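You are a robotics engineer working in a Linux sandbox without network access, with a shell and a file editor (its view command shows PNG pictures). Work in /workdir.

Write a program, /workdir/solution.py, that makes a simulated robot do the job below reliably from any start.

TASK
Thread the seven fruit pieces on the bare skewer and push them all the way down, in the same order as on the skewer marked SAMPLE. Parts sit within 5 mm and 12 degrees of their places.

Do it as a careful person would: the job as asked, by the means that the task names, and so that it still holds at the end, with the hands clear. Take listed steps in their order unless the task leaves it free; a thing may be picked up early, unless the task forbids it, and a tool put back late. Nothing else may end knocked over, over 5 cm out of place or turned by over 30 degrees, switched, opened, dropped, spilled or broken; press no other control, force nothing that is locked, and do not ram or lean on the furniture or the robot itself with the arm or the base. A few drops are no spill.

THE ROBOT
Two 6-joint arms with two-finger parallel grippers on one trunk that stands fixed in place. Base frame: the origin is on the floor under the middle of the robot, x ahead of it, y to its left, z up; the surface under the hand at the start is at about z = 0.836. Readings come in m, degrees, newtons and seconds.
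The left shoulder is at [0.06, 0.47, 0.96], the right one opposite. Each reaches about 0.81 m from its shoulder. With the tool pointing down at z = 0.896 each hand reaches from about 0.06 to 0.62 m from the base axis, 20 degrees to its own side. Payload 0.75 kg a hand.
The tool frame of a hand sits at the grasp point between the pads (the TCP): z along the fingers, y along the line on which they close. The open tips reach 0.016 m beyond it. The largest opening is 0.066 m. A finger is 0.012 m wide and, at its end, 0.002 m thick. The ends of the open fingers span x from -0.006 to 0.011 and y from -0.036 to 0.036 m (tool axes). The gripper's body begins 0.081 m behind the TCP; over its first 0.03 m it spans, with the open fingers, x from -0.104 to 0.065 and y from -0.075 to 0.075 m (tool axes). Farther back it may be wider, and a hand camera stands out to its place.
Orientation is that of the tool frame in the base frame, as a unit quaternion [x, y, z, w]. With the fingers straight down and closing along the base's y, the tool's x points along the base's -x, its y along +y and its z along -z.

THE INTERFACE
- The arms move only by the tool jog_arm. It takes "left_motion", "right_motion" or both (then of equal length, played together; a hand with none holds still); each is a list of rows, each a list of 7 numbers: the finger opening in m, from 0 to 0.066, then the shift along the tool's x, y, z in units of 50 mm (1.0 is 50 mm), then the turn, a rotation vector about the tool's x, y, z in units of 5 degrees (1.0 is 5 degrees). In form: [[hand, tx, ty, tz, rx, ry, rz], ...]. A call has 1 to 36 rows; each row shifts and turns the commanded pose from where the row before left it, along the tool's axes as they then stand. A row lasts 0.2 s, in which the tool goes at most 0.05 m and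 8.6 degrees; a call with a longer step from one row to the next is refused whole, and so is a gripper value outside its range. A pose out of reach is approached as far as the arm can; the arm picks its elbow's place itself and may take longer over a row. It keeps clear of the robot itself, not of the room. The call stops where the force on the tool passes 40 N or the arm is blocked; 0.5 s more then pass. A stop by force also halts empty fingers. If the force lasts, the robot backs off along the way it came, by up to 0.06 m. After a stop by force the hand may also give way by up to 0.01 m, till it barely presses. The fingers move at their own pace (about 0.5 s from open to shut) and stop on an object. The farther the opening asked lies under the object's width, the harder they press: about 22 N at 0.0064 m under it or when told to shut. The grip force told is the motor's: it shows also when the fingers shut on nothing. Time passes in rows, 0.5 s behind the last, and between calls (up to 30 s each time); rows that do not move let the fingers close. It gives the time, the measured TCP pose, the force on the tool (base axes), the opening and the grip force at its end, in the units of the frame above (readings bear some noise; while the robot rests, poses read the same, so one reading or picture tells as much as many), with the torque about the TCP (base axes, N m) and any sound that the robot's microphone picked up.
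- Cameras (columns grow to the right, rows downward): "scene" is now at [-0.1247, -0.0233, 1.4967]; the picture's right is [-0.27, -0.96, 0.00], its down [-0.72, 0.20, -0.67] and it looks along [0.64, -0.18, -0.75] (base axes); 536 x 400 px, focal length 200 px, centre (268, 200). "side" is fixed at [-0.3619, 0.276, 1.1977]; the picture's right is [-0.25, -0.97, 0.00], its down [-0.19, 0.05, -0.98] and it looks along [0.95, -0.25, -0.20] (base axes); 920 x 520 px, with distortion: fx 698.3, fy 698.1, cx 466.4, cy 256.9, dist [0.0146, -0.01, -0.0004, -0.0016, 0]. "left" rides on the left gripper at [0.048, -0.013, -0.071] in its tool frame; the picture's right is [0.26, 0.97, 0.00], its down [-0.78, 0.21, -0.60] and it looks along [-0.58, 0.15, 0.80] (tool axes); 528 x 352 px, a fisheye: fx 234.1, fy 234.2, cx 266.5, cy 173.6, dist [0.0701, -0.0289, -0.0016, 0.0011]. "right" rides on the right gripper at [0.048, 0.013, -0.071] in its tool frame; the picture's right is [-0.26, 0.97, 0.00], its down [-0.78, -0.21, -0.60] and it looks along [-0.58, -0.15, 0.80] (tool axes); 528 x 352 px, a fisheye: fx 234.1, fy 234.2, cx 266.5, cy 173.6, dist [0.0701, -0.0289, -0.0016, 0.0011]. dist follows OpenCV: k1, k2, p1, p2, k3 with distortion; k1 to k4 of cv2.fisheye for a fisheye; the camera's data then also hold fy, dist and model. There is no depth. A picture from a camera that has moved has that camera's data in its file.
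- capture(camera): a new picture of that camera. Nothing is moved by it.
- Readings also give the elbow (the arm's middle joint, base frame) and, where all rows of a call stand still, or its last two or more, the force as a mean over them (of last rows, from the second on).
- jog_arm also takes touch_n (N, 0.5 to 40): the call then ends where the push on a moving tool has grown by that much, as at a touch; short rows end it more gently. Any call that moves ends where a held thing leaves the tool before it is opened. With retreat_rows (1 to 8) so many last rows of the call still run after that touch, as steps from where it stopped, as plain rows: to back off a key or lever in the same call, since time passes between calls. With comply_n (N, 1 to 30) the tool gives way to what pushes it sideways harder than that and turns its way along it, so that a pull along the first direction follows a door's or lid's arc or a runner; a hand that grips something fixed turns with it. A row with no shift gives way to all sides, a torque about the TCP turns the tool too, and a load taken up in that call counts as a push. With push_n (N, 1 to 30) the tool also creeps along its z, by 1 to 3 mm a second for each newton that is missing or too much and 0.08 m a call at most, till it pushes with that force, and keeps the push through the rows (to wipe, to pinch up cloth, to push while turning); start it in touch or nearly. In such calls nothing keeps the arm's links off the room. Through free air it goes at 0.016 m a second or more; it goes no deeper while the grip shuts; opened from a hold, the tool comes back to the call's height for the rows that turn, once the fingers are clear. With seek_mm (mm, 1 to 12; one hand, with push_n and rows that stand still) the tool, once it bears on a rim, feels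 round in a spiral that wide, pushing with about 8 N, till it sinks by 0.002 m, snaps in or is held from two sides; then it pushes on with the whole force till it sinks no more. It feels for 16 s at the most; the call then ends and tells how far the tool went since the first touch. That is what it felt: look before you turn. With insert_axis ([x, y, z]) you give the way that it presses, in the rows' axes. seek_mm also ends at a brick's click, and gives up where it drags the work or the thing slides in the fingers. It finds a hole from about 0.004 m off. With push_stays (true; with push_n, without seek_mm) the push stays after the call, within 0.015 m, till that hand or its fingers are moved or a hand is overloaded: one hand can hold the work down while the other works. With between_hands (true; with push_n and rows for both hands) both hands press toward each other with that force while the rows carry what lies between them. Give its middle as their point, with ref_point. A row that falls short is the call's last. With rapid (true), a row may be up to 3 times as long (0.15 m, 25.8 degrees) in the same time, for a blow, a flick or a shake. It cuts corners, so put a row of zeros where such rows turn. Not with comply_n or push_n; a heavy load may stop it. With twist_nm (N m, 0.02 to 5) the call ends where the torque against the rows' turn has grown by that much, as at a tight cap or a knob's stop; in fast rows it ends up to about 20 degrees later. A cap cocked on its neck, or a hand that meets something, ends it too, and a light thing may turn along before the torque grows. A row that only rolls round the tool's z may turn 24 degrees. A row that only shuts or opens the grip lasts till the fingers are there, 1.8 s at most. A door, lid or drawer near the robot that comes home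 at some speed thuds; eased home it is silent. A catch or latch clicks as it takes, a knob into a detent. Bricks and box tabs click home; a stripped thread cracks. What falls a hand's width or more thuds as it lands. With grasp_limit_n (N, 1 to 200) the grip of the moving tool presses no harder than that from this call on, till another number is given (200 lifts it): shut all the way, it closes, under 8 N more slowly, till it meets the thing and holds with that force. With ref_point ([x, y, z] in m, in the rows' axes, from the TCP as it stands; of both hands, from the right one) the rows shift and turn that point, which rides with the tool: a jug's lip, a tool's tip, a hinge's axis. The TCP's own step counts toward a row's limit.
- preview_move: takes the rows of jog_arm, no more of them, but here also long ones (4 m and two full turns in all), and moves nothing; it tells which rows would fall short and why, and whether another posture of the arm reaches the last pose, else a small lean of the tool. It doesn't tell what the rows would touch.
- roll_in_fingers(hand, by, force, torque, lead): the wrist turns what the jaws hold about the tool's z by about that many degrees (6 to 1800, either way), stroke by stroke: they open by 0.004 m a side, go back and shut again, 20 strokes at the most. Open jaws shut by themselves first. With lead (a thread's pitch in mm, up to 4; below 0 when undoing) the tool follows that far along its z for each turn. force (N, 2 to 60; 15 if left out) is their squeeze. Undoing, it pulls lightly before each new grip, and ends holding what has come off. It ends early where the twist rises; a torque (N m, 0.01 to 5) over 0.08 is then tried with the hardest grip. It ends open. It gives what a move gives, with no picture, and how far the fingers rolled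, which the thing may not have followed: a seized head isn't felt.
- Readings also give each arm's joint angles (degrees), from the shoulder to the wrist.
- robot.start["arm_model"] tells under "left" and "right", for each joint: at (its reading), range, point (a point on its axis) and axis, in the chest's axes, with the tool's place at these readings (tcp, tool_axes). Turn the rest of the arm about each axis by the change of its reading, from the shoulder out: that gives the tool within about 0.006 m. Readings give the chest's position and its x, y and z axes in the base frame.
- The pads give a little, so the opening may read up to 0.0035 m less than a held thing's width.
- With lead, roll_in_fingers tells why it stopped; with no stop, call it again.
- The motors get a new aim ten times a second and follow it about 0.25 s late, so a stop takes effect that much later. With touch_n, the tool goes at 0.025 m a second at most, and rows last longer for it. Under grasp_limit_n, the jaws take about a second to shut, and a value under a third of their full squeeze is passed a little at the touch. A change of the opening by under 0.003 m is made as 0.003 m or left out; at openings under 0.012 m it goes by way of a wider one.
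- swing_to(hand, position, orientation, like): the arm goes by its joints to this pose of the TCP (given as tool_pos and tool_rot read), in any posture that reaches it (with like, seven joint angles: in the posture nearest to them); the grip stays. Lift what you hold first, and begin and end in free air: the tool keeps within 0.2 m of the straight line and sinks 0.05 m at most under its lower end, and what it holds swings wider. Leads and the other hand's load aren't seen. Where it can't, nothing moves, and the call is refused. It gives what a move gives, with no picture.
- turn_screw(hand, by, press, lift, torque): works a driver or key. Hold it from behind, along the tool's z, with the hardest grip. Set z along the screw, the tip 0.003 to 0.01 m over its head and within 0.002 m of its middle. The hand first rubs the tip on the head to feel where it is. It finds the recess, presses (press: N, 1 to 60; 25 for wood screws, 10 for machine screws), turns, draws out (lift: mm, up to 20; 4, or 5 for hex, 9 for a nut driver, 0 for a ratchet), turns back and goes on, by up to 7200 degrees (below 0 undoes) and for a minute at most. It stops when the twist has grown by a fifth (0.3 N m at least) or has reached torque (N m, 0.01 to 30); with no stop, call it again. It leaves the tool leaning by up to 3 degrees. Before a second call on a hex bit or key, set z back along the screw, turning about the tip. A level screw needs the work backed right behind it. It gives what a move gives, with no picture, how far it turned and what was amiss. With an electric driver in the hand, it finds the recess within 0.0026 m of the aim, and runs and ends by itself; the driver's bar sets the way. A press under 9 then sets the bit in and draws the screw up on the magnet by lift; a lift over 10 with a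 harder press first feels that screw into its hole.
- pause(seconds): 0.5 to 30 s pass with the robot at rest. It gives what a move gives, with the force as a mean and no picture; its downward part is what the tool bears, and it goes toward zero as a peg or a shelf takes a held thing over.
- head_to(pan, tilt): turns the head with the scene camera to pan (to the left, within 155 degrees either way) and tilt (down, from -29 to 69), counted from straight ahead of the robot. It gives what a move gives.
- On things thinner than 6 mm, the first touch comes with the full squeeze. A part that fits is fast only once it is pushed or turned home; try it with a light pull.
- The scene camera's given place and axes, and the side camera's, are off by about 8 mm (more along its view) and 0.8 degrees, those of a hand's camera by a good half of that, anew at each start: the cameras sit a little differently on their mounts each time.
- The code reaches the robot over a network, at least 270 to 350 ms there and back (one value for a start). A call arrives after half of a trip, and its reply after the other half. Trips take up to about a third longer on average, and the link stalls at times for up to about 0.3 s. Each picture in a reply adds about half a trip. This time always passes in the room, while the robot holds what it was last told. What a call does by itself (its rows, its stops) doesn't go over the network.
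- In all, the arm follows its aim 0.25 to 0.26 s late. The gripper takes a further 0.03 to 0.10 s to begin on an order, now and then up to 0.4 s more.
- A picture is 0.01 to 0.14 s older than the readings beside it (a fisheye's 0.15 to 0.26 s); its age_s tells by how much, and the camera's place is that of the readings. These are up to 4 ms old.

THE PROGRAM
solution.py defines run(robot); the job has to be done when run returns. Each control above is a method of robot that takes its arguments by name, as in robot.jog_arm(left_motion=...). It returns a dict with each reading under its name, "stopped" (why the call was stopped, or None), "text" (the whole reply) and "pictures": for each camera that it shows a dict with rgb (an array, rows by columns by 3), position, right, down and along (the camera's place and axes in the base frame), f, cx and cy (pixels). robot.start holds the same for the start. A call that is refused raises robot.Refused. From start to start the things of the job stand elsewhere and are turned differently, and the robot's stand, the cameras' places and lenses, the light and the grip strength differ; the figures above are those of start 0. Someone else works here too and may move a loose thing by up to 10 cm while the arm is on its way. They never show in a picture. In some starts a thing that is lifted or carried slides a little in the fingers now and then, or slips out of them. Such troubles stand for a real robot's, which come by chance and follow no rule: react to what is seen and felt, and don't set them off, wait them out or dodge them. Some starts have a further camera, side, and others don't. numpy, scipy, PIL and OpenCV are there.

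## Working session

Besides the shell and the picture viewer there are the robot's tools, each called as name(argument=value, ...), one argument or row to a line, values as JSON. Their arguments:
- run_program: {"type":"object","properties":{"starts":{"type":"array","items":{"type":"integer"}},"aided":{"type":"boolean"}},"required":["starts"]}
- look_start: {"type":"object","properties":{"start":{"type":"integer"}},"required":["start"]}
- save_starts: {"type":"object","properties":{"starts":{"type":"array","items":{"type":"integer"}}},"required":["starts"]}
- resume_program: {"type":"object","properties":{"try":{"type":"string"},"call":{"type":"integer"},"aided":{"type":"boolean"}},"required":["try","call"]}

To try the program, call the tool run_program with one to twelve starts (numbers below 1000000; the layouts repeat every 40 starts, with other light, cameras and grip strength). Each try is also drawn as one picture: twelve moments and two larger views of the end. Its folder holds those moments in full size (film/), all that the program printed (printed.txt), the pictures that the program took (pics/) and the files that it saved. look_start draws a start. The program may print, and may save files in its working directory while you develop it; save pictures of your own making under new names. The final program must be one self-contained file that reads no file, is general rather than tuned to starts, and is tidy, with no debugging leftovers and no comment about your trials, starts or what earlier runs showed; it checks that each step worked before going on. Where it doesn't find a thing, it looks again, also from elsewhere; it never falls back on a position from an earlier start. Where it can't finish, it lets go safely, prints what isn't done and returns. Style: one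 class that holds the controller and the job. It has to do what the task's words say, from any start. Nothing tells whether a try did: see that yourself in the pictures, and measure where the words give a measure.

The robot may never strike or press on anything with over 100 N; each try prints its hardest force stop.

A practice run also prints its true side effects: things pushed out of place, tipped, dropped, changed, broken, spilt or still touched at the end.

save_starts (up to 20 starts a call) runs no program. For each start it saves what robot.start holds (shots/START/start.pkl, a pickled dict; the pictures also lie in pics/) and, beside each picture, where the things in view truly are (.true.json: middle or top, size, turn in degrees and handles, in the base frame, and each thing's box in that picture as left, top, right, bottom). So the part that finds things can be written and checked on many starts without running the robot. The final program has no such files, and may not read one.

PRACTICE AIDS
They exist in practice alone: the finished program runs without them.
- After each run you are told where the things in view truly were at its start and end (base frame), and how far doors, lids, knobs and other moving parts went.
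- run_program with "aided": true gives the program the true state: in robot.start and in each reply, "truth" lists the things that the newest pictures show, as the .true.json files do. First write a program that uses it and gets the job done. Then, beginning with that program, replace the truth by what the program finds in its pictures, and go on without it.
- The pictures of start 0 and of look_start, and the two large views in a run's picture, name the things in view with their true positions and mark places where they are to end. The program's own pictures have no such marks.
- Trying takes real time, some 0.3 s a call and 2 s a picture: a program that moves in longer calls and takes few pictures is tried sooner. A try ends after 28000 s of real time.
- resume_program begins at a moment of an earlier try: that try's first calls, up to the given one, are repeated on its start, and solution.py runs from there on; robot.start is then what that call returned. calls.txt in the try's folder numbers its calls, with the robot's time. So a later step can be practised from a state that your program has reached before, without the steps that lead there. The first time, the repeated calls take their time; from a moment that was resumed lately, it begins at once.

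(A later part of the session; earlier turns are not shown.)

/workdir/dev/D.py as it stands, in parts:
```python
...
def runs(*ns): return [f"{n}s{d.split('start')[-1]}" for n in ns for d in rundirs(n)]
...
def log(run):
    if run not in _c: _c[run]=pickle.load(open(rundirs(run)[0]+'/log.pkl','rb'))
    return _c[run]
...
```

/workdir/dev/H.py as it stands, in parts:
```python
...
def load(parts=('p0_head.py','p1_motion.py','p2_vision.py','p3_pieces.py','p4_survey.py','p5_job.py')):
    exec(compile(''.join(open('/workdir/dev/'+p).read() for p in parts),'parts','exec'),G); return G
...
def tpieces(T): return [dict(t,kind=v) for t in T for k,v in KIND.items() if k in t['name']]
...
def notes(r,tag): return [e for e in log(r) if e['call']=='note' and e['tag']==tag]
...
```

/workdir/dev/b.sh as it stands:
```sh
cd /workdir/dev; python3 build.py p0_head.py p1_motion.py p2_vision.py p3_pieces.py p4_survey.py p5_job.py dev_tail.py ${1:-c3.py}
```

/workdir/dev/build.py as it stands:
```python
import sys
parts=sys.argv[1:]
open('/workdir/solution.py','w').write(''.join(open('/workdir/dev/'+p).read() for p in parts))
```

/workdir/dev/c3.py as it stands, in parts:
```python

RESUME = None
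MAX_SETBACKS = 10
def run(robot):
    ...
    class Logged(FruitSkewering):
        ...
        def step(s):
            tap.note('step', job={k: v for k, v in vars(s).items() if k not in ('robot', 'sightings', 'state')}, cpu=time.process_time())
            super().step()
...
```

run_program(
  starts=[11,13,4,6,8,10,12,14,15,16,17,21],
  aided=true,
)

```text
start 11: the program ran to its end; ended at 955 s after 459 calls; force stops 0; side effects: none; picture: runs/023_start11/film.png
truly, at the start (base frame, m): pineapple half with the bare skewer middle [0.44, -0.13, 0.955], turned -90.0 degrees; pineapple wedge middle [0.449, 0.067, 0.858], turned -67.0 degrees; watermelon cube middle [0.306, -0.011, 0.85], turned 65.0 degrees; banana slice middle [0.456, 0.182, 0.855], turned 61.0 degrees; pineapple wedge middle [0.387, 0.104, 0.858], turned -106.0 degrees; honeydew cube middle [0.507, 0.186, 0.854], turned -78.0 degrees; watermelon cube middle [0.323, 0.154, 0.854], turned -1.0 degrees; pineapple wedge middle [0.511, 0.051, 0.858], turned -64.0 degrees; sample fruit skewer middle [0.384, -0.372, 0.955], turned -91.0 degrees; small white fruit board middle [0.43, 0.075, 0.844], turned -90.0 degrees; measuring jug middle [0.645, -0.115, 0.913], turned -110.0 degrees; kitchen scale tare button middle [0.574, -0.365, 0.859], slid to -0.0 (shut 0.0, open 0.002); ice lolly mould middle [0.617, 0.155, 0.888], turned -90.0 degrees; ice lolly mould middle [0.617, 0.215, 0.888], turned -90.0 degrees; lolly stick middle [0.624, -0.002, 0.844], turned -89.0 degrees; lolly stick middle [0.627, 0.013, 0.844], turned -91.0 degrees
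truly, at the end (base frame, m): pineapple half with the bare skewer middle [0.44, -0.13, 0.955], turned -90.0 degrees; pineapple wedge middle [0.441, -0.131, 1.029], turned -35.0 degrees; watermelon cube middle [0.44, -0.13, 0.934], turned 123.0 degrees; banana slice middle [0.44, -0.13, 0.953], turned -95.0 degrees; pineapple wedge middle [0.441, -0.131, 0.915], turned -45.0 degrees; honeydew cube middle [0.44, -0.13, 0.991], turned 26.0 degrees; watermelon cube middle [0.44, -0.13, 1.01], turned 25.0 degrees; pineapple wedge middle [0.441, -0.131, 0.972], turned -35.0 degrees; sample fruit skewer middle [0.384, -0.372, 0.955], turned -91.0 degrees; small white fruit board middle [0.43, 0.075, 0.844], turned -90.0 degrees; kitchen scale tare button middle [0.574, -0.365, 0.859], slid to -0.0 (shut 0.0, open 0.002); ice lolly mould middle [0.617, 0.275, 0.888], turned -90.0 degrees; ice lolly mould middle [0.617, 0.215, 0.888], turned -90.0 degrees
truly, parts that move: kitchen scale tare button slides from 0 (shut) to 2 (open) mm: -0 at the start, -0 to -0 on the way, -0 at the end; blender speed dial turns from 0 (shut) to 120 (open) degrees: 0 at the start, 0 to 0 on the way, 0 at the end; dial turns from 0 (shut) to 355 (open) degrees: 0 at the start, 0 to 0 on the way, 0 at the end
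155 no banana where one was seen.
176 no banana where one was seen.
All seven pieces are on the skewer and pushed down.

start 13: the program ran to its end; ended at 883 s after 422 calls; force stops 0; side effects: none; picture: runs/023_start13/film.png
truly, at the start (base frame, m): pineapple half with the bare skewer middle [0.44, -0.13, 0.955], turned -90.0 degrees; pineapple wedge middle [0.524, 0.113, 0.858], turned -77.0 degrees; watermelon cube middle [0.317, 0.018, 0.846], turned -180.0 degrees; banana slice middle [0.446, 0.111, 0.858], turned -161.0 degrees; pineapple wedge middle [0.493, -0.035, 0.854], turned -78.0 degrees; honeydew cube middle [0.365, -0.005, 0.858], turned -106.0 degrees; watermelon cube middle [0.428, 0.213, 0.85], turned -51.0 degrees; pineapple wedge middle [0.369, 0.216, 0.85], turned -12.0 degrees; small white fruit board middle [0.43, 0.075, 0.844], turned -90.0 degrees; sample fruit skewer middle [0.423, -0.329, 0.955], turned -87.0 degrees; measuring jug middle [0.645, -0.115, 0.913], turned -110.0 degrees; ice lolly mould middle [0.617, 0.155, 0.888], turned -90.0 degrees; ice lolly mould middle [0.617, 0.215, 0.888], turned -90.0 degrees; lolly stick middle [0.624, -0.002, 0.844], turned -89.0 degrees; lolly stick middle [0.627, 0.013, 0.844], turned -91.0 degrees; lolly stick middle [0.624, 0.028, 0.844], turned -89.0 degrees
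truly, at the end (base frame, m): pineapple half with the bare skewer middle [0.44, -0.13, 0.955], turned -90.0 degrees; pineapple wedge middle [0.441, -0.131, 0.916], turned -41.0 degrees; watermelon cube middle [0.44, -0.13, 1.011], turned 125.0 degrees; banana slice middle [0.44, -0.13, 0.954], turned -174.0 degrees; pineapple wedge middle [0.441, -0.131, 0.973], turned -35.0 degrees; honeydew cube middle [0.44, -0.13, 0.992], turned -37.0 degrees; watermelon cube middle [0.44, -0.13, 0.935], turned -157.0 degrees; pineapple wedge middle [0.441, -0.131, 1.03], turned -43.0 degrees; sample fruit skewer middle [0.423, -0.329, 0.955], turned -87.0 degrees; small white fruit board middle [0.428, 0.074, 0.844], turned -91.0 degrees; kitchen scale tare button middle [0.574, -0.365, 0.859], slid to -0.0 (shut 0.0, open 0.002); ice lolly mould middle [0.617, 0.275, 0.888], turned -90.0 degrees; ice lolly mould middle [0.617, 0.215, 0.888], turned -90.0 degrees
truly, parts that move: kitchen scale tare button slides from 0 (shut) to 2 (open) mm: -0 at the start, -0 to -0 on the way, -0 at the end; dial turns from 0 (shut) to 355 (open) degrees: 0 at the start, 0 to 0 on the way, 0 at the end
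All seven pieces are on the skewer and pushed down.

start 4: the program ran to its end; ended at 952 s after 450 calls; force stops 0; side effects: none; picture: runs/023_start4/film.png
truly, at the start (base frame, m): pineapple half with the bare skewer middle [0.44, -0.03, 0.955], turned -90.0 degrees; pineapple wedge middle [0.442, 0.064, 0.855], turned -21.0 degrees; watermelon cube middle [0.321, 0.091, 0.854], turned -46.0 degrees; banana slice middle [0.449, 0.241, 0.858], turned 16.0 degrees; pineapple wedge middle [0.333, 0.004, 0.85], turned -100.0 degrees; honeydew cube middle [0.495, 0.253, 0.858], turned -91.0 degrees; watermelon cube middle [0.521, 0.193, 0.858], turned -18.0 degrees; pineapple wedge middle [0.35, 0.287, 0.854], turned -17.0 degrees; small white fruit board middle [0.43, 0.175, 0.844], turned -90.0 degrees; sample fruit skewer middle [0.455, -0.23, 0.955], turned -90.0 degrees; ice lolly mould middle [0.617, 0.255, 0.888], turned -90.0 degrees; lolly stick middle [0.624, 0.142, 0.844], turned -91.0 degrees; lolly stick middle [0.625, 0.172, 0.844], turned -90.0 degrees; lolly stick middle [0.624, 0.127, 0.844], turned -89.0 degrees; ice lolly mould middle [0.617, 0.315, 0.888], turned -90.0 degrees; lolly stick middle [0.627, 0.157, 0.844], turned -89.0 degrees
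truly, at the end (base frame, m): pineapple half with the bare skewer middle [0.44, -0.03, 0.955], turned -90.0 degrees; pineapple wedge middle [0.439, -0.029, 0.915], turned 143.0 degrees; watermelon cube middle [0.44, -0.03, 1.01], turned -38.0 degrees; banana slice middle [0.44, -0.03, 0.953], turned -22.0 degrees; pineapple wedge middle [0.441, -0.03, 0.972], turned -37.0 degrees; honeydew cube middle [0.44, -0.03, 0.991], turned -37.0 degrees; watermelon cube middle [0.44, -0.03, 0.934], turned -37.0 degrees; pineapple wedge middle [0.439, -0.03, 1.03], turned 142.0 degrees; small white fruit board middle [0.43, 0.173, 0.844], turned -90.0 degrees; sample fruit skewer middle [0.455, -0.23, 0.955], turned -90.0 degrees; ice lolly mould middle [0.617, 0.315, 0.888], turned -90.0 degrees; ice lolly mould middle [0.617, 0.375, 0.888], turned -90.0 degrees; dial middle [0.62, -0.39, 0.888], turned to 0.0 degrees (shut 0.0, open 355.0); kitchen scale tare button middle [0.574, -0.265, 0.859], slid to -0.0 (shut 0.0, open 0.002); ice lolly mould middle [0.617, 0.255, 0.888], turned -90.0 degrees
truly, parts that move: kitchen scale tare button slides from 0 (shut) to 2 (open) mm: -0 at the start, -0 to -0 on the way, -0 at the end; dial turns from 0 (shut) to 355 (open) degrees: 0 at the start, 0 to 0 on the way, 0 at the end
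All seven pieces are on the skewer and pushed down.

start 6: the program ran to its end; ended at 810 s after 401 calls; force stops 0; side effects: none; picture: runs/023_start6/film.png
truly, at the start (base frame, m): pineapple half with the bare skewer middle [0.44, -0.18, 0.955], turned -90.0 degrees; pineapple wedge middle [0.345, -0.043, 0.858], turned 94.0 degrees; watermelon cube middle [0.469, 0.039, 0.858], turned -37.0 degrees; banana slice middle [0.498, -0.032, 0.858], turned -39.0 degrees; pineapple wedge middle [0.563, 0.059, 0.848], turned -90.0 degrees; honeydew cube middle [0.336, 0.095, 0.857], turned 151.0 degrees; watermelon cube middle [0.364, 0.171, 0.85], turned -97.0 degrees; pineapple wedge middle [0.343, -0.146, 0.85], turned 86.0 degrees; small white fruit board middle [0.43, 0.025, 0.844], turned -90.0 degrees; sample fruit skewer middle [0.451, -0.378, 0.955], turned -91.0 degrees; measuring jug middle [0.645, -0.165, 0.913], turned -110.0 degrees; ice lolly mould middle [0.617, 0.105, 0.888], turned -90.0 degrees; ice lolly mould middle [0.617, 0.165, 0.888], turned -90.0 degrees; ice lolly mould middle [0.617, 0.225, 0.888], turned -90.0 degrees; kitchen scale tare button middle [0.574, -0.415, 0.859], slid to -0.0 (shut 0.0, open 0.002); lolly stick middle [0.624, -0.052, 0.844], turned -89.0 degrees
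truly, at the end (base frame, m): pineapple half with the bare skewer middle [0.44, -0.18, 0.955], turned -90.0 degrees; pineapple wedge middle [0.439, -0.18, 1.029], turned 144.0 degrees; watermelon cube middle [0.44, -0.18, 0.934], turned -51.0 degrees; banana slice middle [0.44, -0.18, 0.953], turned -29.0 degrees; pineapple wedge middle [0.44, -0.181, 0.915], turned -51.0 degrees; honeydew cube middle [0.44, -0.18, 0.991], turned 144.0 degrees; watermelon cube middle [0.44, -0.18, 1.01], turned -153.0 degrees; pineapple wedge middle [0.439, -0.18, 0.972], turned 139.0 degrees; sample fruit skewer middle [0.451, -0.378, 0.955], turned -91.0 degrees; small white fruit board middle [0.429, 0.025, 0.844], turned -90.0 degrees; ice lolly mould middle [0.617, 0.225, 0.888], turned -90.0 degrees; pineapple chunk middle [0.612, 0.387, 0.859], turned -42.0 degrees
truly, parts that move: kitchen scale tare button slides from 0 (shut) to 2 (open) mm: -0 at the start, -0 to -0 on the way, -0 at the end; dial turns from 0 (shut) to 355 (open) degrees: 0 at the start, 0 to 0 on the way, 0 at the end; blender speed dial turns from 0 (shut) to 120 (open) degrees: 0 at the start, 0 to 0 on the way, 0 at the end
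All seven pieces are on the skewer and pushed down.

start 8: the program ran to its end; ended at 834 s after 415 calls; force stops 0; side effects: none; picture: runs/023_start8/film.png
truly, at the start (base frame, m): pineapple half with the bare skewer middle [0.474, -0.182, 0.955], turned -91.0 degrees; pineapple wedge middle [0.487, 0.004, 0.858], turned 125.0 degrees; watermelon cube middle [0.41, 0.048, 0.858], turned 16.0 degrees; banana slice middle [0.486, 0.14, 0.853], turned -119.0 degrees; pineapple wedge middle [0.406, -0.004, 0.858], turned 97.0 degrees; honeydew cube middle [0.351, -0.049, 0.858], turned -132.0 degrees; watermelon cube middle [0.329, 0.091, 0.856], turned -58.0 degrees; pineapple wedge middle [0.52, 0.07, 0.858], turned 88.0 degrees; small white fruit board middle [0.43, 0.025, 0.844], turned -90.0 degrees; sample fruit skewer middle [0.421, -0.373, 0.955], turned -92.0 degrees; measuring jug middle [0.645, -0.165, 0.913], turned -110.0 degrees; ice lolly mould middle [0.617, 0.105, 0.888], turned -90.0 degrees; ice lolly mould middle [0.617, 0.165, 0.888], turned -90.0 degrees; lolly stick middle [0.624, -0.052, 0.844], turned -89.0 degrees; lolly stick middle [0.627, -0.037, 0.844], turned -91.0 degrees; lolly stick middle [0.624, -0.022, 0.844], turned -89.0 degrees
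truly, at the end (base frame, m): pineapple half with the bare skewer middle [0.474, -0.182, 0.955], turned -91.0 degrees; pineapple wedge middle [0.473, -0.181, 1.029], turned 111.0 degrees; watermelon cube middle [0.474, -0.182, 0.934], turned 33.0 degrees; banana slice middle [0.474, -0.182, 0.953], turned -128.0 degrees; pineapple wedge middle [0.473, -0.181, 0.915], turned 132.0 degrees; honeydew cube middle [0.474, -0.182, 0.991], turned -37.0 degrees; watermelon cube middle [0.474, -0.182, 1.01], turned -48.0 degrees; pineapple wedge middle [0.474, -0.181, 0.972], turned 103.0 degrees; sample fruit skewer middle [0.421, -0.373, 0.955], turned -92.0 degrees; kitchen scale tare button middle [0.574, -0.415, 0.859], slid to -0.0 (shut 0.0, open 0.002); pineapple chunk middle [0.612, 0.387, 0.859], turned -42.0 degrees; ice lolly mould middle [0.617, 0.225, 0.888], turned -90.0 degrees; small white fruit board middle [0.43, 0.025, 0.844], turned -90.0 degrees
truly, parts that move: kitchen scale tare button slides from 0 (shut) to 2 (open) mm: -0 at the start, -0 to -0 on the way, -0 at the end; dial turns from 0 (shut) to 355 (open) degrees: 0 at the start, 0 to 0 on the way, 0 at the end
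All seven pieces are on the skewer and pushed down.

start 10: the program ran to its end; ended at 805 s after 403 calls; force stops 0; side effects: none; picture: runs/023_start10/film.png
truly, at the start (base frame, m): pineapple half with the bare skewer middle [0.44, -0.23, 0.955], turned -90.0 degrees; pineapple wedge middle [0.429, -0.064, 0.858], turned 27.0 degrees; watermelon cube middle [0.385, 0.099, 0.85], turned 24.0 degrees; banana slice middle [0.495, -0.1, 0.858], turned -117.0 degrees; pineapple wedge middle [0.333, -0.156, 0.85], turned 112.0 degrees; honeydew cube middle [0.521, -0.049, 0.858], turned -32.0 degrees; watermelon cube middle [0.554, 0.108, 0.85], turned 104.0 degrees; pineapple wedge middle [0.319, 0.017, 0.853], turned 145.0 degrees; sample fruit skewer middle [0.424, -0.383, 0.955], turned -92.0 degrees; small white fruit board middle [0.43, -0.025, 0.844], turned -90.0 degrees; measuring jug middle [0.645, -0.215, 0.913], turned -110.0 degrees; kitchen scale tare button middle [0.574, -0.465, 0.859], slid to -0.0 (shut 0.0, open 0.002); lolly stick middle [0.624, -0.102, 0.844], turned -89.0 degrees; ice lolly mould middle [0.617, 0.055, 0.888], turned -90.0 degrees; lolly stick middle [0.627, -0.087, 0.844], turned -91.0 degrees; ice lolly mould middle [0.617, 0.115, 0.888], turned -90.0 degrees
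truly, at the end (base frame, m): pineapple half with the bare skewer middle [0.44, -0.23, 0.955], turned -90.0 degrees; pineapple wedge middle [0.441, -0.231, 0.915], turned -71.0 degrees; watermelon cube middle [0.441, -0.23, 1.01], turned -58.0 degrees; banana slice middle [0.441, -0.23, 0.953], turned -115.0 degrees; pineapple wedge middle [0.44, -0.229, 0.972], turned 102.0 degrees; honeydew cube middle [0.44, -0.23, 0.991], turned 39.0 degrees; watermelon cube middle [0.44, -0.23, 0.934], turned 19.0 degrees; pineapple wedge middle [0.44, -0.229, 1.029], turned 122.0 degrees; sample fruit skewer middle [0.424, -0.383, 0.955], turned -92.0 degrees; kitchen scale tare button middle [0.574, -0.465, 0.859], slid to -0.0 (shut 0.0, open 0.002); pineapple chunk middle [0.612, 0.337, 0.859], turned -42.0 degrees
truly, parts that move: kitchen scale tare button slides from 0 (shut) to 2 (open) mm: -0 at the start, -0 to -0 on the way, -0 at the end; dial turns from 0 (shut) to 355 (open) degrees: 0 at the start, 0 to 0 on the way, 0 at the end; blender speed dial turns from 0 (shut) to 120 (open) degrees: 0 at the start, 0 to 0 on the way, 0 at the end
All seven pieces are on the skewer and pushed down.

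start 12: the program ran to its end; ended at 880 s after 438 calls; force stops 0; side effects: none; picture: runs/023_start12/film.png
truly, at the start (base frame, m): pineapple half with the bare skewer middle [0.44, -0.13, 0.955], turned -90.0 degrees; pineapple wedge middle [0.369, -0.033, 0.855], turned -98.0 degrees; watermelon cube middle [0.317, 0.132, 0.85], turned 74.0 degrees; banana slice middle [0.477, 0.088, 0.858], turned -139.0 degrees; pineapple wedge middle [0.522, -0.017, 0.858], turned -59.0 degrees; honeydew cube middle [0.439, 0.032, 0.858], turned 145.0 degrees; watermelon cube middle [0.338, 0.195, 0.85], turned 117.0 degrees; pineapple wedge middle [0.382, 0.097, 0.858], turned -32.0 degrees; small white fruit board middle [0.43, 0.075, 0.844], turned -90.0 degrees; sample fruit skewer middle [0.438, -0.329, 0.955], turned -87.0 degrees; ice lolly mould middle [0.617, 0.155, 0.888], turned -90.0 degrees; ice lolly mould middle [0.617, 0.215, 0.888], turned -90.0 degrees; measuring jug middle [0.645, -0.115, 0.913], turned -110.0 degrees; lolly stick middle [0.625, 0.072, 0.844], turned -90.0 degrees; lolly stick middle [0.623, 0.042, 0.844], turned -91.0 degrees; lolly stick middle [0.627, 0.057, 0.844], turned -89.0 degrees
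truly, at the end (base frame, m): pineapple half with the bare skewer middle [0.44, -0.13, 0.955], turned -90.0 degrees; pineapple wedge middle [0.441, -0.131, 0.972], turned -36.0 degrees; watermelon cube middle [0.44, -0.13, 0.934], turned 47.0 degrees; banana slice middle [0.44, -0.13, 0.953], turned -143.0 degrees; pineapple wedge middle [0.441, -0.131, 1.029], turned -45.0 degrees; honeydew cube middle [0.44, -0.13, 0.991], turned 143.0 degrees; watermelon cube middle [0.44, -0.13, 1.01], turned 134.0 degrees; pineapple wedge middle [0.441, -0.131, 0.915], turned -50.0 degrees; sample fruit skewer middle [0.438, -0.329, 0.955], turned -87.0 degrees; small white fruit board middle [0.428, 0.075, 0.844], turned -90.0 degrees; kitchen scale tare button middle [0.574, -0.365, 0.859], slid to -0.0 (shut 0.0, open 0.002); ice lolly mould middle [0.617, 0.275, 0.888], turned -90.0 degrees; dial middle [0.62, -0.49, 0.888], turned to 0.0 degrees (shut 0.0, open 355.0); ice lolly mould middle [0.617, 0.215, 0.888], turned -90.0 degrees
truly, parts that move: kitchen scale tare button slides from 0 (shut) to 2 (open) mm: -0 at the start, -0 to -0 on the way, -0 at the end; dial turns from 0 (shut) to 355 (open) degrees: 0 at the start, 0 to 0 on the way, 0 at the end; blender speed dial turns from 0 (shut) to 120 (open) degrees: 0 at the start, 0 to 0 on the way, 0 at the end
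49 the fingers did not get round the pineapple.
389 the fingers did not get round the pineapple.
All seven pieces are on the skewer and pushed down.

start 14: the program ran to its end; ended at 956 s after 457 calls; force stops 0; side effects: none; picture: runs/023_start14/film.png
truly, at the start (base frame, m): pineapple half with the bare skewer middle [0.44, -0.13, 0.955], turned -90.0 degrees; pineapple wedge middle [0.328, 0.091, 0.855], turned -168.0 degrees; watermelon cube middle [0.326, 0.001, 0.855], turned 176.0 degrees; banana slice middle [0.491, 0.201, 0.85], turned 126.0 degrees; pineapple wedge middle [0.491, 0.129, 0.858], turned 128.0 degrees; honeydew cube middle [0.513, 0.035, 0.858], turned -26.0 degrees; watermelon cube middle [0.401, -0.016, 0.858], turned -145.0 degrees; pineapple wedge middle [0.425, 0.211, 0.85], turned 61.0 degrees; small white fruit board middle [0.43, 0.075, 0.844], turned -90.0 degrees; sample fruit skewer middle [0.461, -0.332, 0.955], turned -90.0 degrees; ice lolly mould middle [0.617, 0.155, 0.888], turned -90.0 degrees; measuring jug middle [0.645, -0.115, 0.913], turned -110.0 degrees; ice lolly mould middle [0.617, 0.215, 0.888], turned -90.0 degrees; lolly stick middle [0.623, 0.042, 0.844], turned -91.0 degrees; lolly stick middle [0.625, 0.072, 0.844], turned -90.0 degrees; lolly stick middle [0.627, 0.057, 0.844], turned -89.0 degrees
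truly, at the end (base frame, m): pineapple half with the bare skewer middle [0.44, -0.129, 0.955], turned -90.0 degrees; pineapple wedge middle [0.439, -0.129, 0.972], turned 143.0 degrees; watermelon cube middle [0.44, -0.129, 1.01], turned 53.0 degrees; banana slice middle [0.44, -0.129, 0.953], turned -99.0 degrees; pineapple wedge middle [0.439, -0.129, 1.029], turned 140.0 degrees; honeydew cube middle [0.44, -0.129, 0.991], turned -38.0 degrees; watermelon cube middle [0.44, -0.129, 0.934], turned -130.0 degrees; pineapple wedge middle [0.44, -0.129, 0.915], turned 138.0 degrees; sample fruit skewer middle [0.461, -0.332, 0.955], turned -90.0 degrees; small white fruit board middle [0.432, 0.083, 0.844], turned -93.0 degrees; kitchen scale tare button middle [0.574, -0.365, 0.859], slid to -0.0 (shut 0.0, open 0.002); ice lolly mould middle [0.617, 0.275, 0.888], turned -90.0 degrees; dial middle [0.62, -0.49, 0.888], turned to 0.0 degrees (shut 0.0, open 355.0)
truly, parts that move: kitchen scale tare button slides from 0 (shut) to 2 (open) mm: -0 at the start, -0 to -0 on the way, -0 at the end; dial turns from 0 (shut) to 355 (open) degrees: 0 at the start, 0 to 0 on the way, 0 at the end; blender speed dial turns from 0 (shut) to 120 (open) degrees: 0 at the start, 0 to 0 on the way, 0 at the end
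All seven pieces are on the skewer and pushed down.

start 15: the program ran to its end; ended at 1085 s after 529 calls; force stops 0; side effects: none; picture: runs/023_start15/film.png
truly, at the start (base frame, m): pineapple half with the bare skewer middle [0.44, -0.08, 0.955], turned -90.0 degrees; pineapple wedge middle [0.321, 0.059, 0.854], turned -18.0 degrees; watermelon cube middle [0.546, 0.118, 0.852], turned 44.0 degrees; banana slice middle [0.426, 0.211, 0.858], turned -62.0 degrees; pineapple wedge middle [0.326, 0.184, 0.855], turned -125.0 degrees; honeydew cube middle [0.38, 0.091, 0.858], turned 165.0 degrees; watermelon cube middle [0.432, 0.138, 0.858], turned -166.0 degrees; pineapple wedge middle [0.502, 0.205, 0.858], turned 99.0 degrees; small white fruit board middle [0.43, 0.125, 0.844], turned -90.0 degrees; sample fruit skewer middle [0.466, -0.231, 0.955], turned -91.0 degrees; ice lolly mould middle [0.617, 0.205, 0.888], turned -90.0 degrees; ice lolly mould middle [0.617, 0.265, 0.888], turned -90.0 degrees; lolly stick middle [0.625, 0.122, 0.844], turned -90.0 degrees; lolly stick middle [0.624, 0.092, 0.844], turned -91.0 degrees; lolly stick middle [0.627, 0.107, 0.844], turned -89.0 degrees; ice lolly mould middle [0.617, 0.325, 0.888], turned -90.0 degrees
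truly, at the end (base frame, m): pineapple half with the bare skewer middle [0.441, -0.079, 0.955], turned -90.0 degrees; pineapple wedge middle [0.441, -0.08, 1.029], turned -37.0 degrees; watermelon cube middle [0.441, -0.079, 1.01], turned 137.0 degrees; banana slice middle [0.44, -0.078, 0.953], turned 103.0 degrees; pineapple wedge middle [0.44, -0.079, 0.972], turned 144.0 degrees; honeydew cube middle [0.441, -0.079, 0.991], turned 143.0 degrees; watermelon cube middle [0.441, -0.079, 0.934], turned -141.0 degrees; pineapple wedge middle [0.44, -0.079, 0.915], turned 138.0 degrees; sample fruit skewer middle [0.466, -0.231, 0.955], turned -91.0 degrees; small white fruit board middle [0.43, 0.125, 0.844], turned -90.0 degrees; ice lolly mould middle [0.617, 0.325, 0.888], turned -90.0 degrees; kitchen scale tare button middle [0.574, -0.315, 0.859], slid to -0.0 (shut 0.0, open 0.002); ice lolly mould middle [0.617, 0.265, 0.888], turned -90.0 degrees; dial middle [0.62, -0.44, 0.888], turned to 0.0 degrees (shut 0.0, open 355.0); ice lolly mould middle [0.617, 0.205, 0.888], turned -90.0 degrees
truly, parts that move: kitchen scale tare button slides from 0 (shut) to 2 (open) mm: -0 at the start, -0 to -0 on the way, -0 at the end; dial turns from 0 (shut) to 355 (open) degrees: 0 at the start, 0 to 0 on the way, 0 at the end; blender speed dial turns from 0 (shut) to 120 (open) degrees: 0 at the start, 0 to 0 on the way, 0 at the end
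375 the watermelon is not seen in the fingers.
All seven pieces are on the skewer and pushed down.

start 16: the program ran to its end; ended at 899 s after 432 calls; force stops 0; side effects: none; picture: runs/023_start16/film.png
truly, at the start (base frame, m): pineapple half with the bare skewer middle [0.461, -0.247, 0.955], turned 2.0 degrees; pineapple wedge middle [0.323, -0.121, 0.852], turned 60.0 degrees; watermelon cube middle [0.427, -0.094, 0.858], turned 124.0 degrees; banana slice middle [0.343, -0.187, 0.85], turned 175.0 degrees; pineapple wedge middle [0.355, 0.098, 0.85], turned -109.0 degrees; honeydew cube middle [0.547, -0.03, 0.852], turned 62.0 degrees; watermelon cube middle [0.497, 0.112, 0.85], turned 49.0 degrees; pineapple wedge middle [0.546, 0.041, 0.85], turned 173.0 degrees; small white fruit board middle [0.43, -0.025, 0.844], turned -90.0 degrees; sample fruit skewer middle [0.454, -0.429, 0.955], turned -86.0 degrees; ice lolly mould middle [0.617, 0.055, 0.888], turned -90.0 degrees; measuring jug middle [0.645, -0.215, 0.913], turned -110.0 degrees; ice lolly mould middle [0.617, 0.115, 0.888], turned -90.0 degrees; ice lolly mould middle [0.617, 0.175, 0.888], turned -90.0 degrees; kitchen scale tare button middle [0.574, -0.465, 0.859], slid to -0.0 (shut 0.0, open 0.002); lolly stick middle [0.625, -0.028, 0.844], turned -90.0 degrees
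truly, at the end (base frame, m): pineapple half with the bare skewer middle [0.462, -0.246, 0.955], turned 2.0 degrees; pineapple wedge middle [0.462, -0.247, 1.028], turned -61.0 degrees; watermelon cube middle [0.462, -0.246, 0.933], turned -163.0 degrees; banana slice middle [0.462, -0.246, 0.952], turned -36.0 degrees; pineapple wedge middle [0.462, -0.247, 0.971], turned -79.0 degrees; honeydew cube middle [0.462, -0.246, 0.99], turned 132.0 degrees; watermelon cube middle [0.462, -0.246, 1.009], turned 26.0 degrees; pineapple wedge middle [0.461, -0.246, 0.915], turned 131.0 degrees; sample fruit skewer middle [0.454, -0.429, 0.955], turned -86.0 degrees; kitchen scale tare button middle [0.574, -0.465, 0.859], slid to -0.0 (shut 0.0, open 0.002); pineapple chunk middle [0.612, 0.337, 0.859], turned -42.0 degrees
truly, parts that move: kitchen scale tare button slides from 0 (shut) to 2 (open) mm: -0 at the start, -0 to -0 on the way, -0 at the end; dial turns from 0 (shut) to 355 (open) degrees: 0 at the start, 0 to 0 on the way, 0 at the end; blender speed dial turns from 0 (shut) to 120 (open) degrees: 0 at the start, 0 to 0 on the way, 0 at the end
All seven pieces are on the skewer and pushed down.

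start 17: the program ran to its end; ended at 830 s after 437 calls; force stops 0; side effects: none; picture: runs/023_start17/film.png
truly, at the start (base frame, m): pineapple half with the bare skewer middle [0.44, -0.13, 0.955], turned -90.0 degrees; pineapple wedge middle [0.501, 0.103, 0.858], turned 146.0 degrees; watermelon cube middle [0.468, 0.22, 0.85], turned -103.0 degrees; banana slice middle [0.375, 0.19, 0.853], turned -3.0 degrees; pineapple wedge middle [0.357, 0.05, 0.858], turned -159.0 degrees; honeydew cube middle [0.497, 0.017, 0.858], turned -159.0 degrees; watermelon cube middle [0.49, 0.168, 0.858], turned 88.0 degrees; pineapple wedge middle [0.354, -0.021, 0.858], turned 159.0 degrees; small white fruit board middle [0.43, 0.075, 0.844], turned -90.0 degrees; ice lolly mould middle [0.617, 0.215, 0.888], turned -90.0 degrees; ice lolly mould middle [0.617, 0.275, 0.888], turned -90.0 degrees; ice lolly mould middle [0.617, 0.155, 0.888], turned -90.0 degrees; lolly mould stand middle [0.64, 0.215, 0.863], turned -90.0 degrees; sample fruit skewer middle [0.455, -0.33, 0.955], turned -90.0 degrees; ice lolly mould middle [0.663, 0.215, 0.888], turned -90.0 degrees; ice lolly mould middle [0.663, 0.275, 0.888], turned -90.0 degrees
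truly, at the end (base frame, m): pineapple half with the bare skewer middle [0.44, -0.13, 0.955], turned -90.0 degrees; pineapple wedge middle [0.439, -0.129, 0.973], turned 144.0 degrees; watermelon cube middle [0.44, -0.13, 1.011], turned 143.0 degrees; banana slice middle [0.441, -0.13, 0.953], turned -28.0 degrees; pineapple wedge middle [0.44, -0.129, 1.03], turned 119.0 degrees; honeydew cube middle [0.44, -0.13, 0.992], turned -153.0 degrees; watermelon cube middle [0.44, -0.13, 0.934], turned 26.0 degrees; pineapple wedge middle [0.439, -0.129, 0.915], turned 141.0 degrees; sample fruit skewer middle [0.455, -0.33, 0.955], turned -90.0 degrees; small white fruit board middle [0.43, 0.074, 0.844], turned -90.0 degrees; kitchen scale tare button middle [0.574, -0.365, 0.859], slid to -0.0 (shut 0.0, open 0.002); ice lolly mould middle [0.617, 0.275, 0.888], turned -90.0 degrees
truly, parts that move: kitchen scale tare button slides from 0 (shut) to 2 (open) mm: -0 at the start, -0 to -0 on the way, -0 at the end; dial turns from 0 (shut) to 355 (open) degrees: 0 at the start, 0 to 0 on the way, 0 at the end; blender speed dial turns from 0 (shut) to 120 (open) degrees: 0 at the start, 0 to 0 on the way, 0 at the end
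170 the banana is not seen in the fingers.
All seven pieces are on the skewer and pushed down.

start 21: the program ran to its end; ended at 841 s after 420 calls; force stops 0; side effects: none; picture: runs/023_start21/film.png
truly, at the start (base frame, m): pineapple half with the bare skewer middle [0.44, -0.18, 0.955], turned -90.0 degrees; pineapple wedge middle [0.362, -0.032, 0.858], turned -117.0 degrees; watermelon cube middle [0.428, 0.053, 0.858], turned 32.0 degrees; banana slice middle [0.433, 0.141, 0.852], turned -148.0 degrees; pineapple wedge middle [0.477, -0.087, 0.855], turned -157.0 degrees; honeydew cube middle [0.312, 0.098, 0.85], turned 105.0 degrees; watermelon cube middle [0.307, -0.038, 0.849], turned 134.0 degrees; pineapple wedge middle [0.505, 0.155, 0.85], turned 105.0 degrees; small white fruit board middle [0.43, 0.025, 0.844], turned -90.0 degrees; sample fruit skewer middle [0.467, -0.378, 0.955], turned -88.0 degrees; ice lolly mould middle [0.617, 0.105, 0.888], turned -90.0 degrees; kitchen scale tare button middle [0.574, -0.415, 0.859], slid to -0.0 (shut 0.0, open 0.002); ice lolly mould middle [0.617, 0.165, 0.888], turned -90.0 degrees; measuring jug middle [0.645, -0.165, 0.913], turned -110.0 degrees; lolly stick middle [0.625, 0.022, 0.844], turned -90.0 degrees; lolly stick middle [0.623, -0.008, 0.844], turned -91.0 degrees
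truly, at the end (base frame, m): pineapple half with the bare skewer middle [0.44, -0.18, 0.955], turned -90.0 degrees; pineapple wedge middle [0.441, -0.181, 0.972], turned -41.0 degrees; watermelon cube middle [0.44, -0.18, 0.934], turned 47.0 degrees; banana slice middle [0.44, -0.18, 0.953], turned 174.0 degrees; pineapple wedge middle [0.44, -0.181, 0.915], turned -69.0 degrees; honeydew cube middle [0.44, -0.18, 0.991], turned 131.0 degrees; watermelon cube middle [0.44, -0.18, 1.01], turned 40.0 degrees; pineapple wedge middle [0.439, -0.179, 1.029], turned 130.0 degrees; sample fruit skewer middle [0.467, -0.378, 0.955], turned -88.0 degrees; kitchen scale tare button middle [0.574, -0.415, 0.859], slid to -0.0 (shut 0.0, open 0.002); pineapple chunk middle [0.612, 0.387, 0.859], turned -42.0 degrees; ice lolly mould middle [0.617, 0.225, 0.888], turned -90.0 degrees; small white fruit board middle [0.429, 0.023, 0.844], turned -90.0 degrees
truly, parts that move: kitchen scale tare button slides from 0 (shut) to 2 (open) mm: -0 at the start, -0 to -0 on the way, -0 at the end; dial turns from 0 (shut) to 355 (open) degrees: 0 at the start, 0 to 0 on the way, 0 at the end; blender speed dial turns from 0 (shut) to 120 (open) degrees: 0 at the start, 0 to 0 on the way, 0 at the end
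All seven pieces are on the skewer and pushed down.
```

```bash
cd /workdir; ls runs/023_start16/film; python3 - <<'E'
import json,glob,pickle
f=sorted(glob.glob('shots/0/pics/*scene*.true.json'))[0]
T=json.load(open(f)); T=T if isinstance(T,list) else T.get('things',T)
for t in T[:3]: print(t)
print({k for t in T for k in t})
from PIL import Image
print(Image.open('runs/023_start16/film.png').size)
L=pickle.load(open('runs/023_start16/log.pkl','rb'))
T=[e['r']['truth'] for e in L if e.get('r',{}).get('truth')][-1]
for t in T[:9]: print({k:v for k,v in t.items() if k in('name','centre','tilt','yaw','goal','target')})
E
```

```text
00_0s.png
01_26s.png
02_70s.png
03_130s.png
04_170s.png
05_214s.png
06_302s.png
07_380s.png
08_470s.png
09_581s.png
10_801s.png
11_899s.png
{'name': 'pineapple half with the bare skewer', 'centre': [0.48, -0.226, 0.955], 'size': [0.122, 0.122, 0.23], 'yaw': 108.0, 'tilt': 0, 'foot_top_z': [0.84, 1.07], 'box': [261, 171, 289, 206]}
{'name': 'pineapple wedge', 'centre': [0.527, 0.177, 0.85], 'size': [0.032, 0.034, 0.019], 'yaw': 52.0, 'tilt': 0, 'foot_top_z': [0.84, 0.859], 'box': [175, 200, 185, 208]}
{'name': 'watermelon cube', 'centre': [0.446, 0.051, 0.858], 'size': [0.027, 0.027, 0.019], 'yaw': 103.0, 'tilt': 0, 'foot_top_z': [0.848, 0.867], 'box': [208, 207, 217, 216]}
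{'name', 'now', 'box', 'axis', 'handles', 'yaw', 'foot_top_z', 'shut_open', 'tilt', 'centre', 'size', 'moves'}
(1280, 1000)
{'name': 'pineapple half with the bare skewer', 'centre': [0.462, -0.246, 0.955], 'yaw': 2.0, 'tilt': 0}
{'name': 'pineapple wedge', 'centre': [0.462, -0.247, 1.028], 'yaw': -61.0, 'tilt': 4}
{'name': 'watermelon cube', 'centre': [0.462, -0.246, 0.933], 'yaw': -163.0, 'tilt': 3}
{'name': 'banana slice', 'centre': [0.462, -0.246, 0.952], 'yaw': -36.0, 'tilt': 3}
{'name': 'pineapple wedge', 'centre': [0.462, -0.247, 0.971], 'yaw': -79.0, 'tilt': 3}
{'name': 'honeydew cube', 'centre': [0.462, -0.246, 0.99], 'yaw': 132.0, 'tilt': 4}
{'name': 'watermelon cube', 'centre': [0.462, -0.246, 1.009], 'yaw': 26.0, 'tilt': 4}
{'name': 'pineapple wedge', 'centre': [0.461, -0.246, 0.915], 'yaw': 131.0, 'tilt': 3}
{'name': 'sample fruit skewer', 'centre': [0.454, -0.429, 0.955], 'yaw': -86.0, 'tilt': 0}
```

View /workdir/runs/023_start16/film.png

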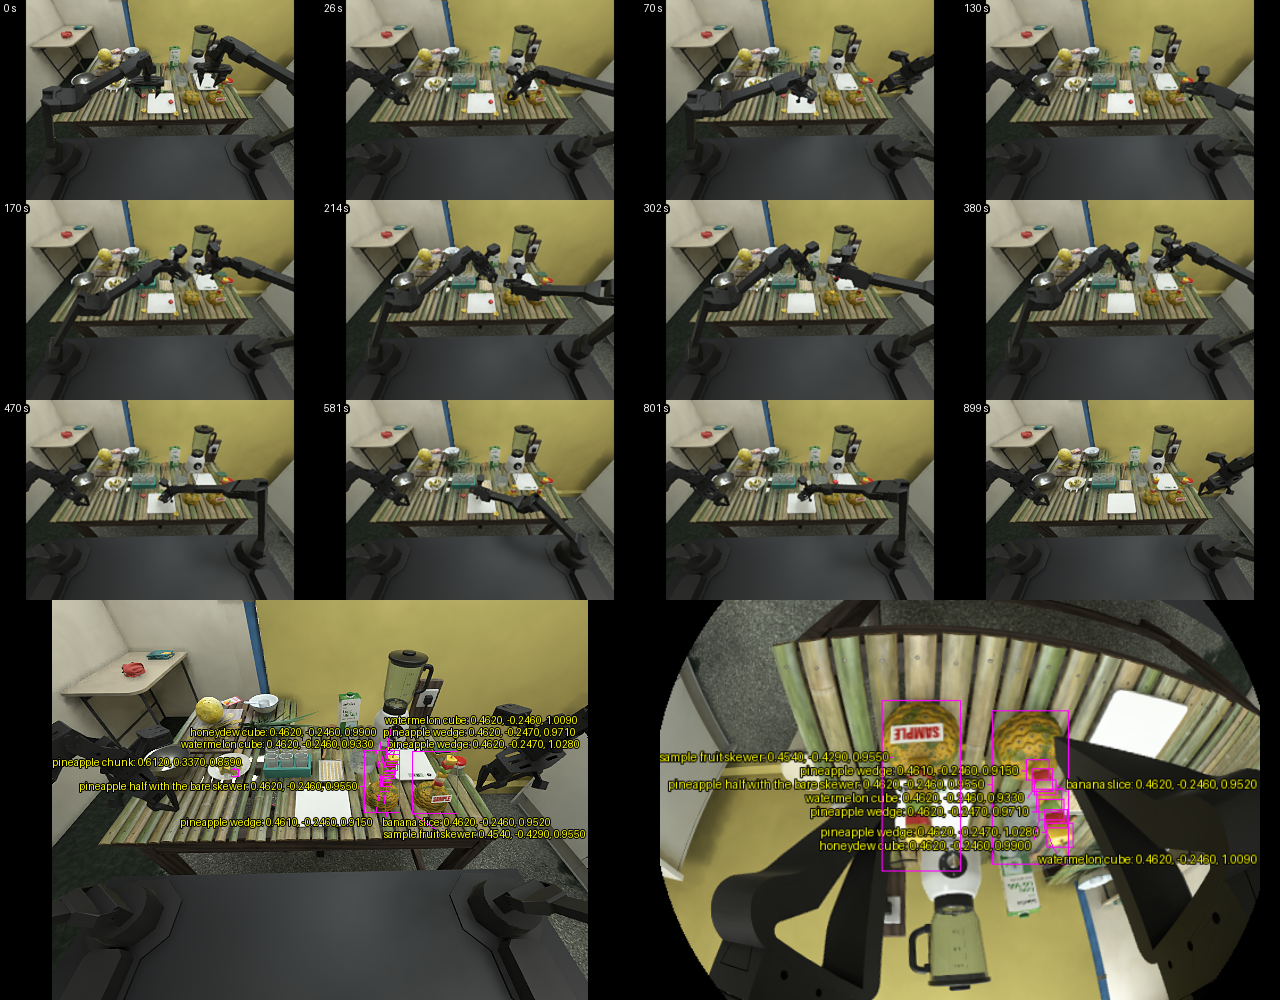

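```bash
cd /workdir/dev; python3 - <<'E'
from H import *
mx=[]
for r in runs(22)+runs(23):
    T=[e['r']['truth'] for e in log(r) if e.get('r',{}).get('truth')]
    P=[t for t in tpieces(T[-1]) if t['centre'][2]>.9]
    mx.append(max([min(t['tilt'],180-t['tilt']) for t in P]+[0]))
print('max end tilt per run',mx)
print([(s['n'],s['job']['threaded'],bool(s['job']['arm']['right'].holds)) for s in notes('23s8','step')])
E
sed -e "s/^RESUME = None/RESUME = ('023_start8', @N@); SQUEEZE = 200; MOST_STEPS = 9/" c3.py > c5.tpl; head -4 c5.tpl
```

```text
max end tilt per run [5, 6, 4, 4, 6, 3, 2, 6, 4, 5, 4, 4, 2, 4, 4, 3, 5, 4, 4, 4, 4, 4, 3, 4]
[(4, 0, False), (43, 0, False), (52, 0, True), (74, 0, False), (92, 1, False), (103, 1, True), (122, 1, False), (142, 2, False), (155, 2, True), (161, 2, False), (171, 2, True), (196, 2, False), (213, 3, False), (226, 3, True), (242, 3, False), (260, 4, False), (271, 4, True), (297, 4, False), (313, 5, False), (324, 5, True), (346, 5, False), (363, 6, False), (374, 6, True), (396, 6, False)]


RESUME = ('023_start8', @N@); SQUEEZE = 200; MOST_STEPS = 9
MAX_SETBACKS = 10
```

```bash
cd /workdir/dev; sed -e "s/@N@/43/" -e "s/MOST_STEPS = 9/MOST_STEPS = 11/" c5.tpl > c5.py; sh b.sh c5.py
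```

```text
(no output)
```

resume_program(
  try="023_start8",
  call=43,
  aided=true,
)

```text
start 8: the program crashed; ended at 144 s after 9 calls; force stops 0; side effects: kebab pine3 is still touched; picture: runs/024_start8/film.png
truly, at the start (base frame, m): pineapple half with the bare skewer middle [0.474, -0.182, 0.955], turned -91.0 degrees; pineapple wedge middle [0.487, 0.004, 0.858], turned 125.0 degrees; watermelon cube middle [0.41, 0.048, 0.858], turned 16.0 degrees; banana slice middle [0.486, 0.14, 0.853], turned -119.0 degrees; pineapple wedge middle [0.406, -0.004, 0.858], turned 97.0 degrees; honeydew cube middle [0.351, -0.049, 0.858], turned -132.0 degrees; watermelon cube middle [0.329, 0.091, 0.856], turned -58.0 degrees; pineapple wedge middle [0.52, 0.07, 0.858], turned 88.0 degrees; small white fruit board middle [0.43, 0.025, 0.844], turned -90.0 degrees; sample fruit skewer middle [0.421, -0.373, 0.955], turned -92.0 degrees; measuring jug middle [0.645, -0.165, 0.913], turned -110.0 degrees; ice lolly mould middle [0.617, 0.105, 0.888], turned -90.0 degrees; ice lolly mould middle [0.617, 0.165, 0.888], turned -90.0 degrees; lolly stick middle [0.624, -0.052, 0.844], turned -89.0 degrees; lolly stick middle [0.627, -0.037, 0.844], turned -91.0 degrees; lolly stick middle [0.624, -0.022, 0.844], turned -89.0 degrees
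truly, at the end (base frame, m): pineapple half with the bare skewer middle [0.474, -0.182, 0.955], turned -91.0 degrees; pineapple wedge middle [0.487, 0.004, 0.858], turned 125.0 degrees; watermelon cube middle [0.41, 0.048, 0.858], turned 16.0 degrees; banana slice middle [0.486, 0.14, 0.853], turned -119.0 degrees; pineapple wedge middle [0.405, -0.005, 0.9], turned 96.0 degrees; honeydew cube middle [0.351, -0.049, 0.858], turned -132.0 degrees; watermelon cube middle [0.329, 0.091, 0.856], turned -58.0 degrees; pineapple wedge middle [0.52, 0.07, 0.858], turned 88.0 degrees; small white fruit board middle [0.43, 0.025, 0.844], turned -90.0 degrees; lolly stick middle [0.623, -0.008, 0.844], turned -91.0 degrees; lolly stick middle [0.624, -0.022, 0.844], turned -89.0 degrees; small dish middle [0.625, -0.015, 0.845], turned -90.0 degrees; lolly stick middle [0.625, 0.022, 0.844], turned -90.0 degrees; lolly stick middle [0.627, 0.007, 0.844], turned -89.0 degrees; lolly stick middle [0.624, -0.052, 0.844], turned -89.0 degrees; lolly stick middle [0.627, -0.037, 0.844], turned -91.0 degrees
truly, parts that move: kitchen scale tare button slides from 0 (shut) to 2 (open) mm: -0 at the start, -0 to -0 on the way, -0 at the end; dial turns from 0 (shut) to 355 (open) degrees: 0 at the start, 0 to 0 on the way, 0 at the end
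Traceback (most recent call last):
  File "solution.py", line 1598, in run
    J.work()
    ~~~~~~^^
  File "solution.py", line 1508, in work
    self.attempt(self.step)
    ~~~~~~~~~~~~^^^^^^^^^^^
  File "solution.py", line 1590, in attempt
    finally: tap.save()
             ~~~~~~~~^^
  File "solution.py", line 1553, in save
    pickle.dump(self.log, open('log.pkl', 'wb'))
    ~~~~~~~~~~~^^^^^^^^^^^^^^^^^^^^^^^^^^^^^^^^^
AttributeError: Can't get local object 'run.<locals>.<lambda>'
Traceback (most recent call last):
  File "solution.py", line 1601, in run
    finally: tap.save()
             ~~~~~~~~^^
  File "solution.py", line 1553, in save
    pickle.dump(self.log, open('log.pkl', 'wb'))
    ~~~~~~~~~~~^^^^^^^^^^^^^^^^^^^^^^^^^^^^^^^^^
AttributeError: Can't get local object 'run.<locals>.<lambda>'
```

```bash
cd /workdir/dev; sed -i "s/not in ('robot', 'sightings', 'state')/not in ('robot', 'sightings', 'state', 'rise_from_start')/" c3.py c5.py; sh b.sh c5.py
```

```text
(no output)
```

resume_program(
  try="023_start8",
  call=43,
  aided=true,
)

```text
start 8: the program ran to its end; ended at 468 s after 164 calls; force stops 0; side effects: kebab banana2 broken; picture: runs/025_start8/film.png
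truly, at the start (base frame, m): pineapple half with the bare skewer middle [0.474, -0.182, 0.955], turned -91.0 degrees; pineapple wedge middle [0.487, 0.004, 0.858], turned 125.0 degrees; watermelon cube middle [0.41, 0.048, 0.858], turned 16.0 degrees; banana slice middle [0.486, 0.14, 0.853], turned -119.0 degrees; pineapple wedge middle [0.406, -0.004, 0.858], turned 97.0 degrees; honeydew cube middle [0.351, -0.049, 0.858], turned -132.0 degrees; watermelon cube middle [0.329, 0.091, 0.856], turned -58.0 degrees; pineapple wedge middle [0.52, 0.07, 0.858], turned 88.0 degrees; small white fruit board middle [0.43, 0.025, 0.844], turned -90.0 degrees; sample fruit skewer middle [0.421, -0.373, 0.955], turned -92.0 degrees; measuring jug middle [0.645, -0.165, 0.913], turned -110.0 degrees; ice lolly mould middle [0.617, 0.105, 0.888], turned -90.0 degrees; ice lolly mould middle [0.617, 0.165, 0.888], turned -90.0 degrees; lolly stick middle [0.624, -0.052, 0.844], turned -89.0 degrees; lolly stick middle [0.627, -0.037, 0.844], turned -91.0 degrees; lolly stick middle [0.624, -0.022, 0.844], turned -89.0 degrees
truly, at the end (base frame, m): pineapple half with the bare skewer middle [0.463, -0.189, 0.955], turned -98.0 degrees; pineapple wedge middle [0.487, 0.004, 0.858], turned 125.0 degrees; watermelon cube middle [0.462, -0.189, 0.934], turned -57.0 degrees; banana slice middle [0.397, 0.002, 0.858], turned 174.0 degrees; pineapple wedge middle [0.462, -0.188, 0.915], turned 122.0 degrees; honeydew cube middle [0.351, -0.049, 0.858], turned -132.0 degrees; watermelon cube middle [0.329, 0.091, 0.856], turned -58.0 degrees; pineapple wedge middle [0.52, 0.07, 0.858], turned 88.0 degrees; sample fruit skewer middle [0.421, -0.373, 0.955], turned -92.0 degrees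; kitchen scale tare button middle [0.574, -0.415, 0.859], slid to -0.0 (shut 0.0, open 0.002); pineapple chunk middle [0.612, 0.387, 0.859], turned -42.0 degrees; ice lolly mould middle [0.617, 0.225, 0.888], turned -90.0 degrees; small white fruit board middle [0.43, 0.025, 0.844], turned -90.0 degrees
truly, parts that move: kitchen scale tare button slides from 0 (shut) to 2 (open) mm: -0 at the start, -0 to -0 on the way, -0 at the end; dial turns from 0 (shut) to 355 (open) degrees: 0 at the start, 0 to 0 on the way, 0 at the end
154 the banana is not seen in the fingers.
161 the banana is not seen in the fingers.
198 the banana is not seen in the fingers.
Not done: only 2 of 7 pieces are on the skewer and pushed down.
```

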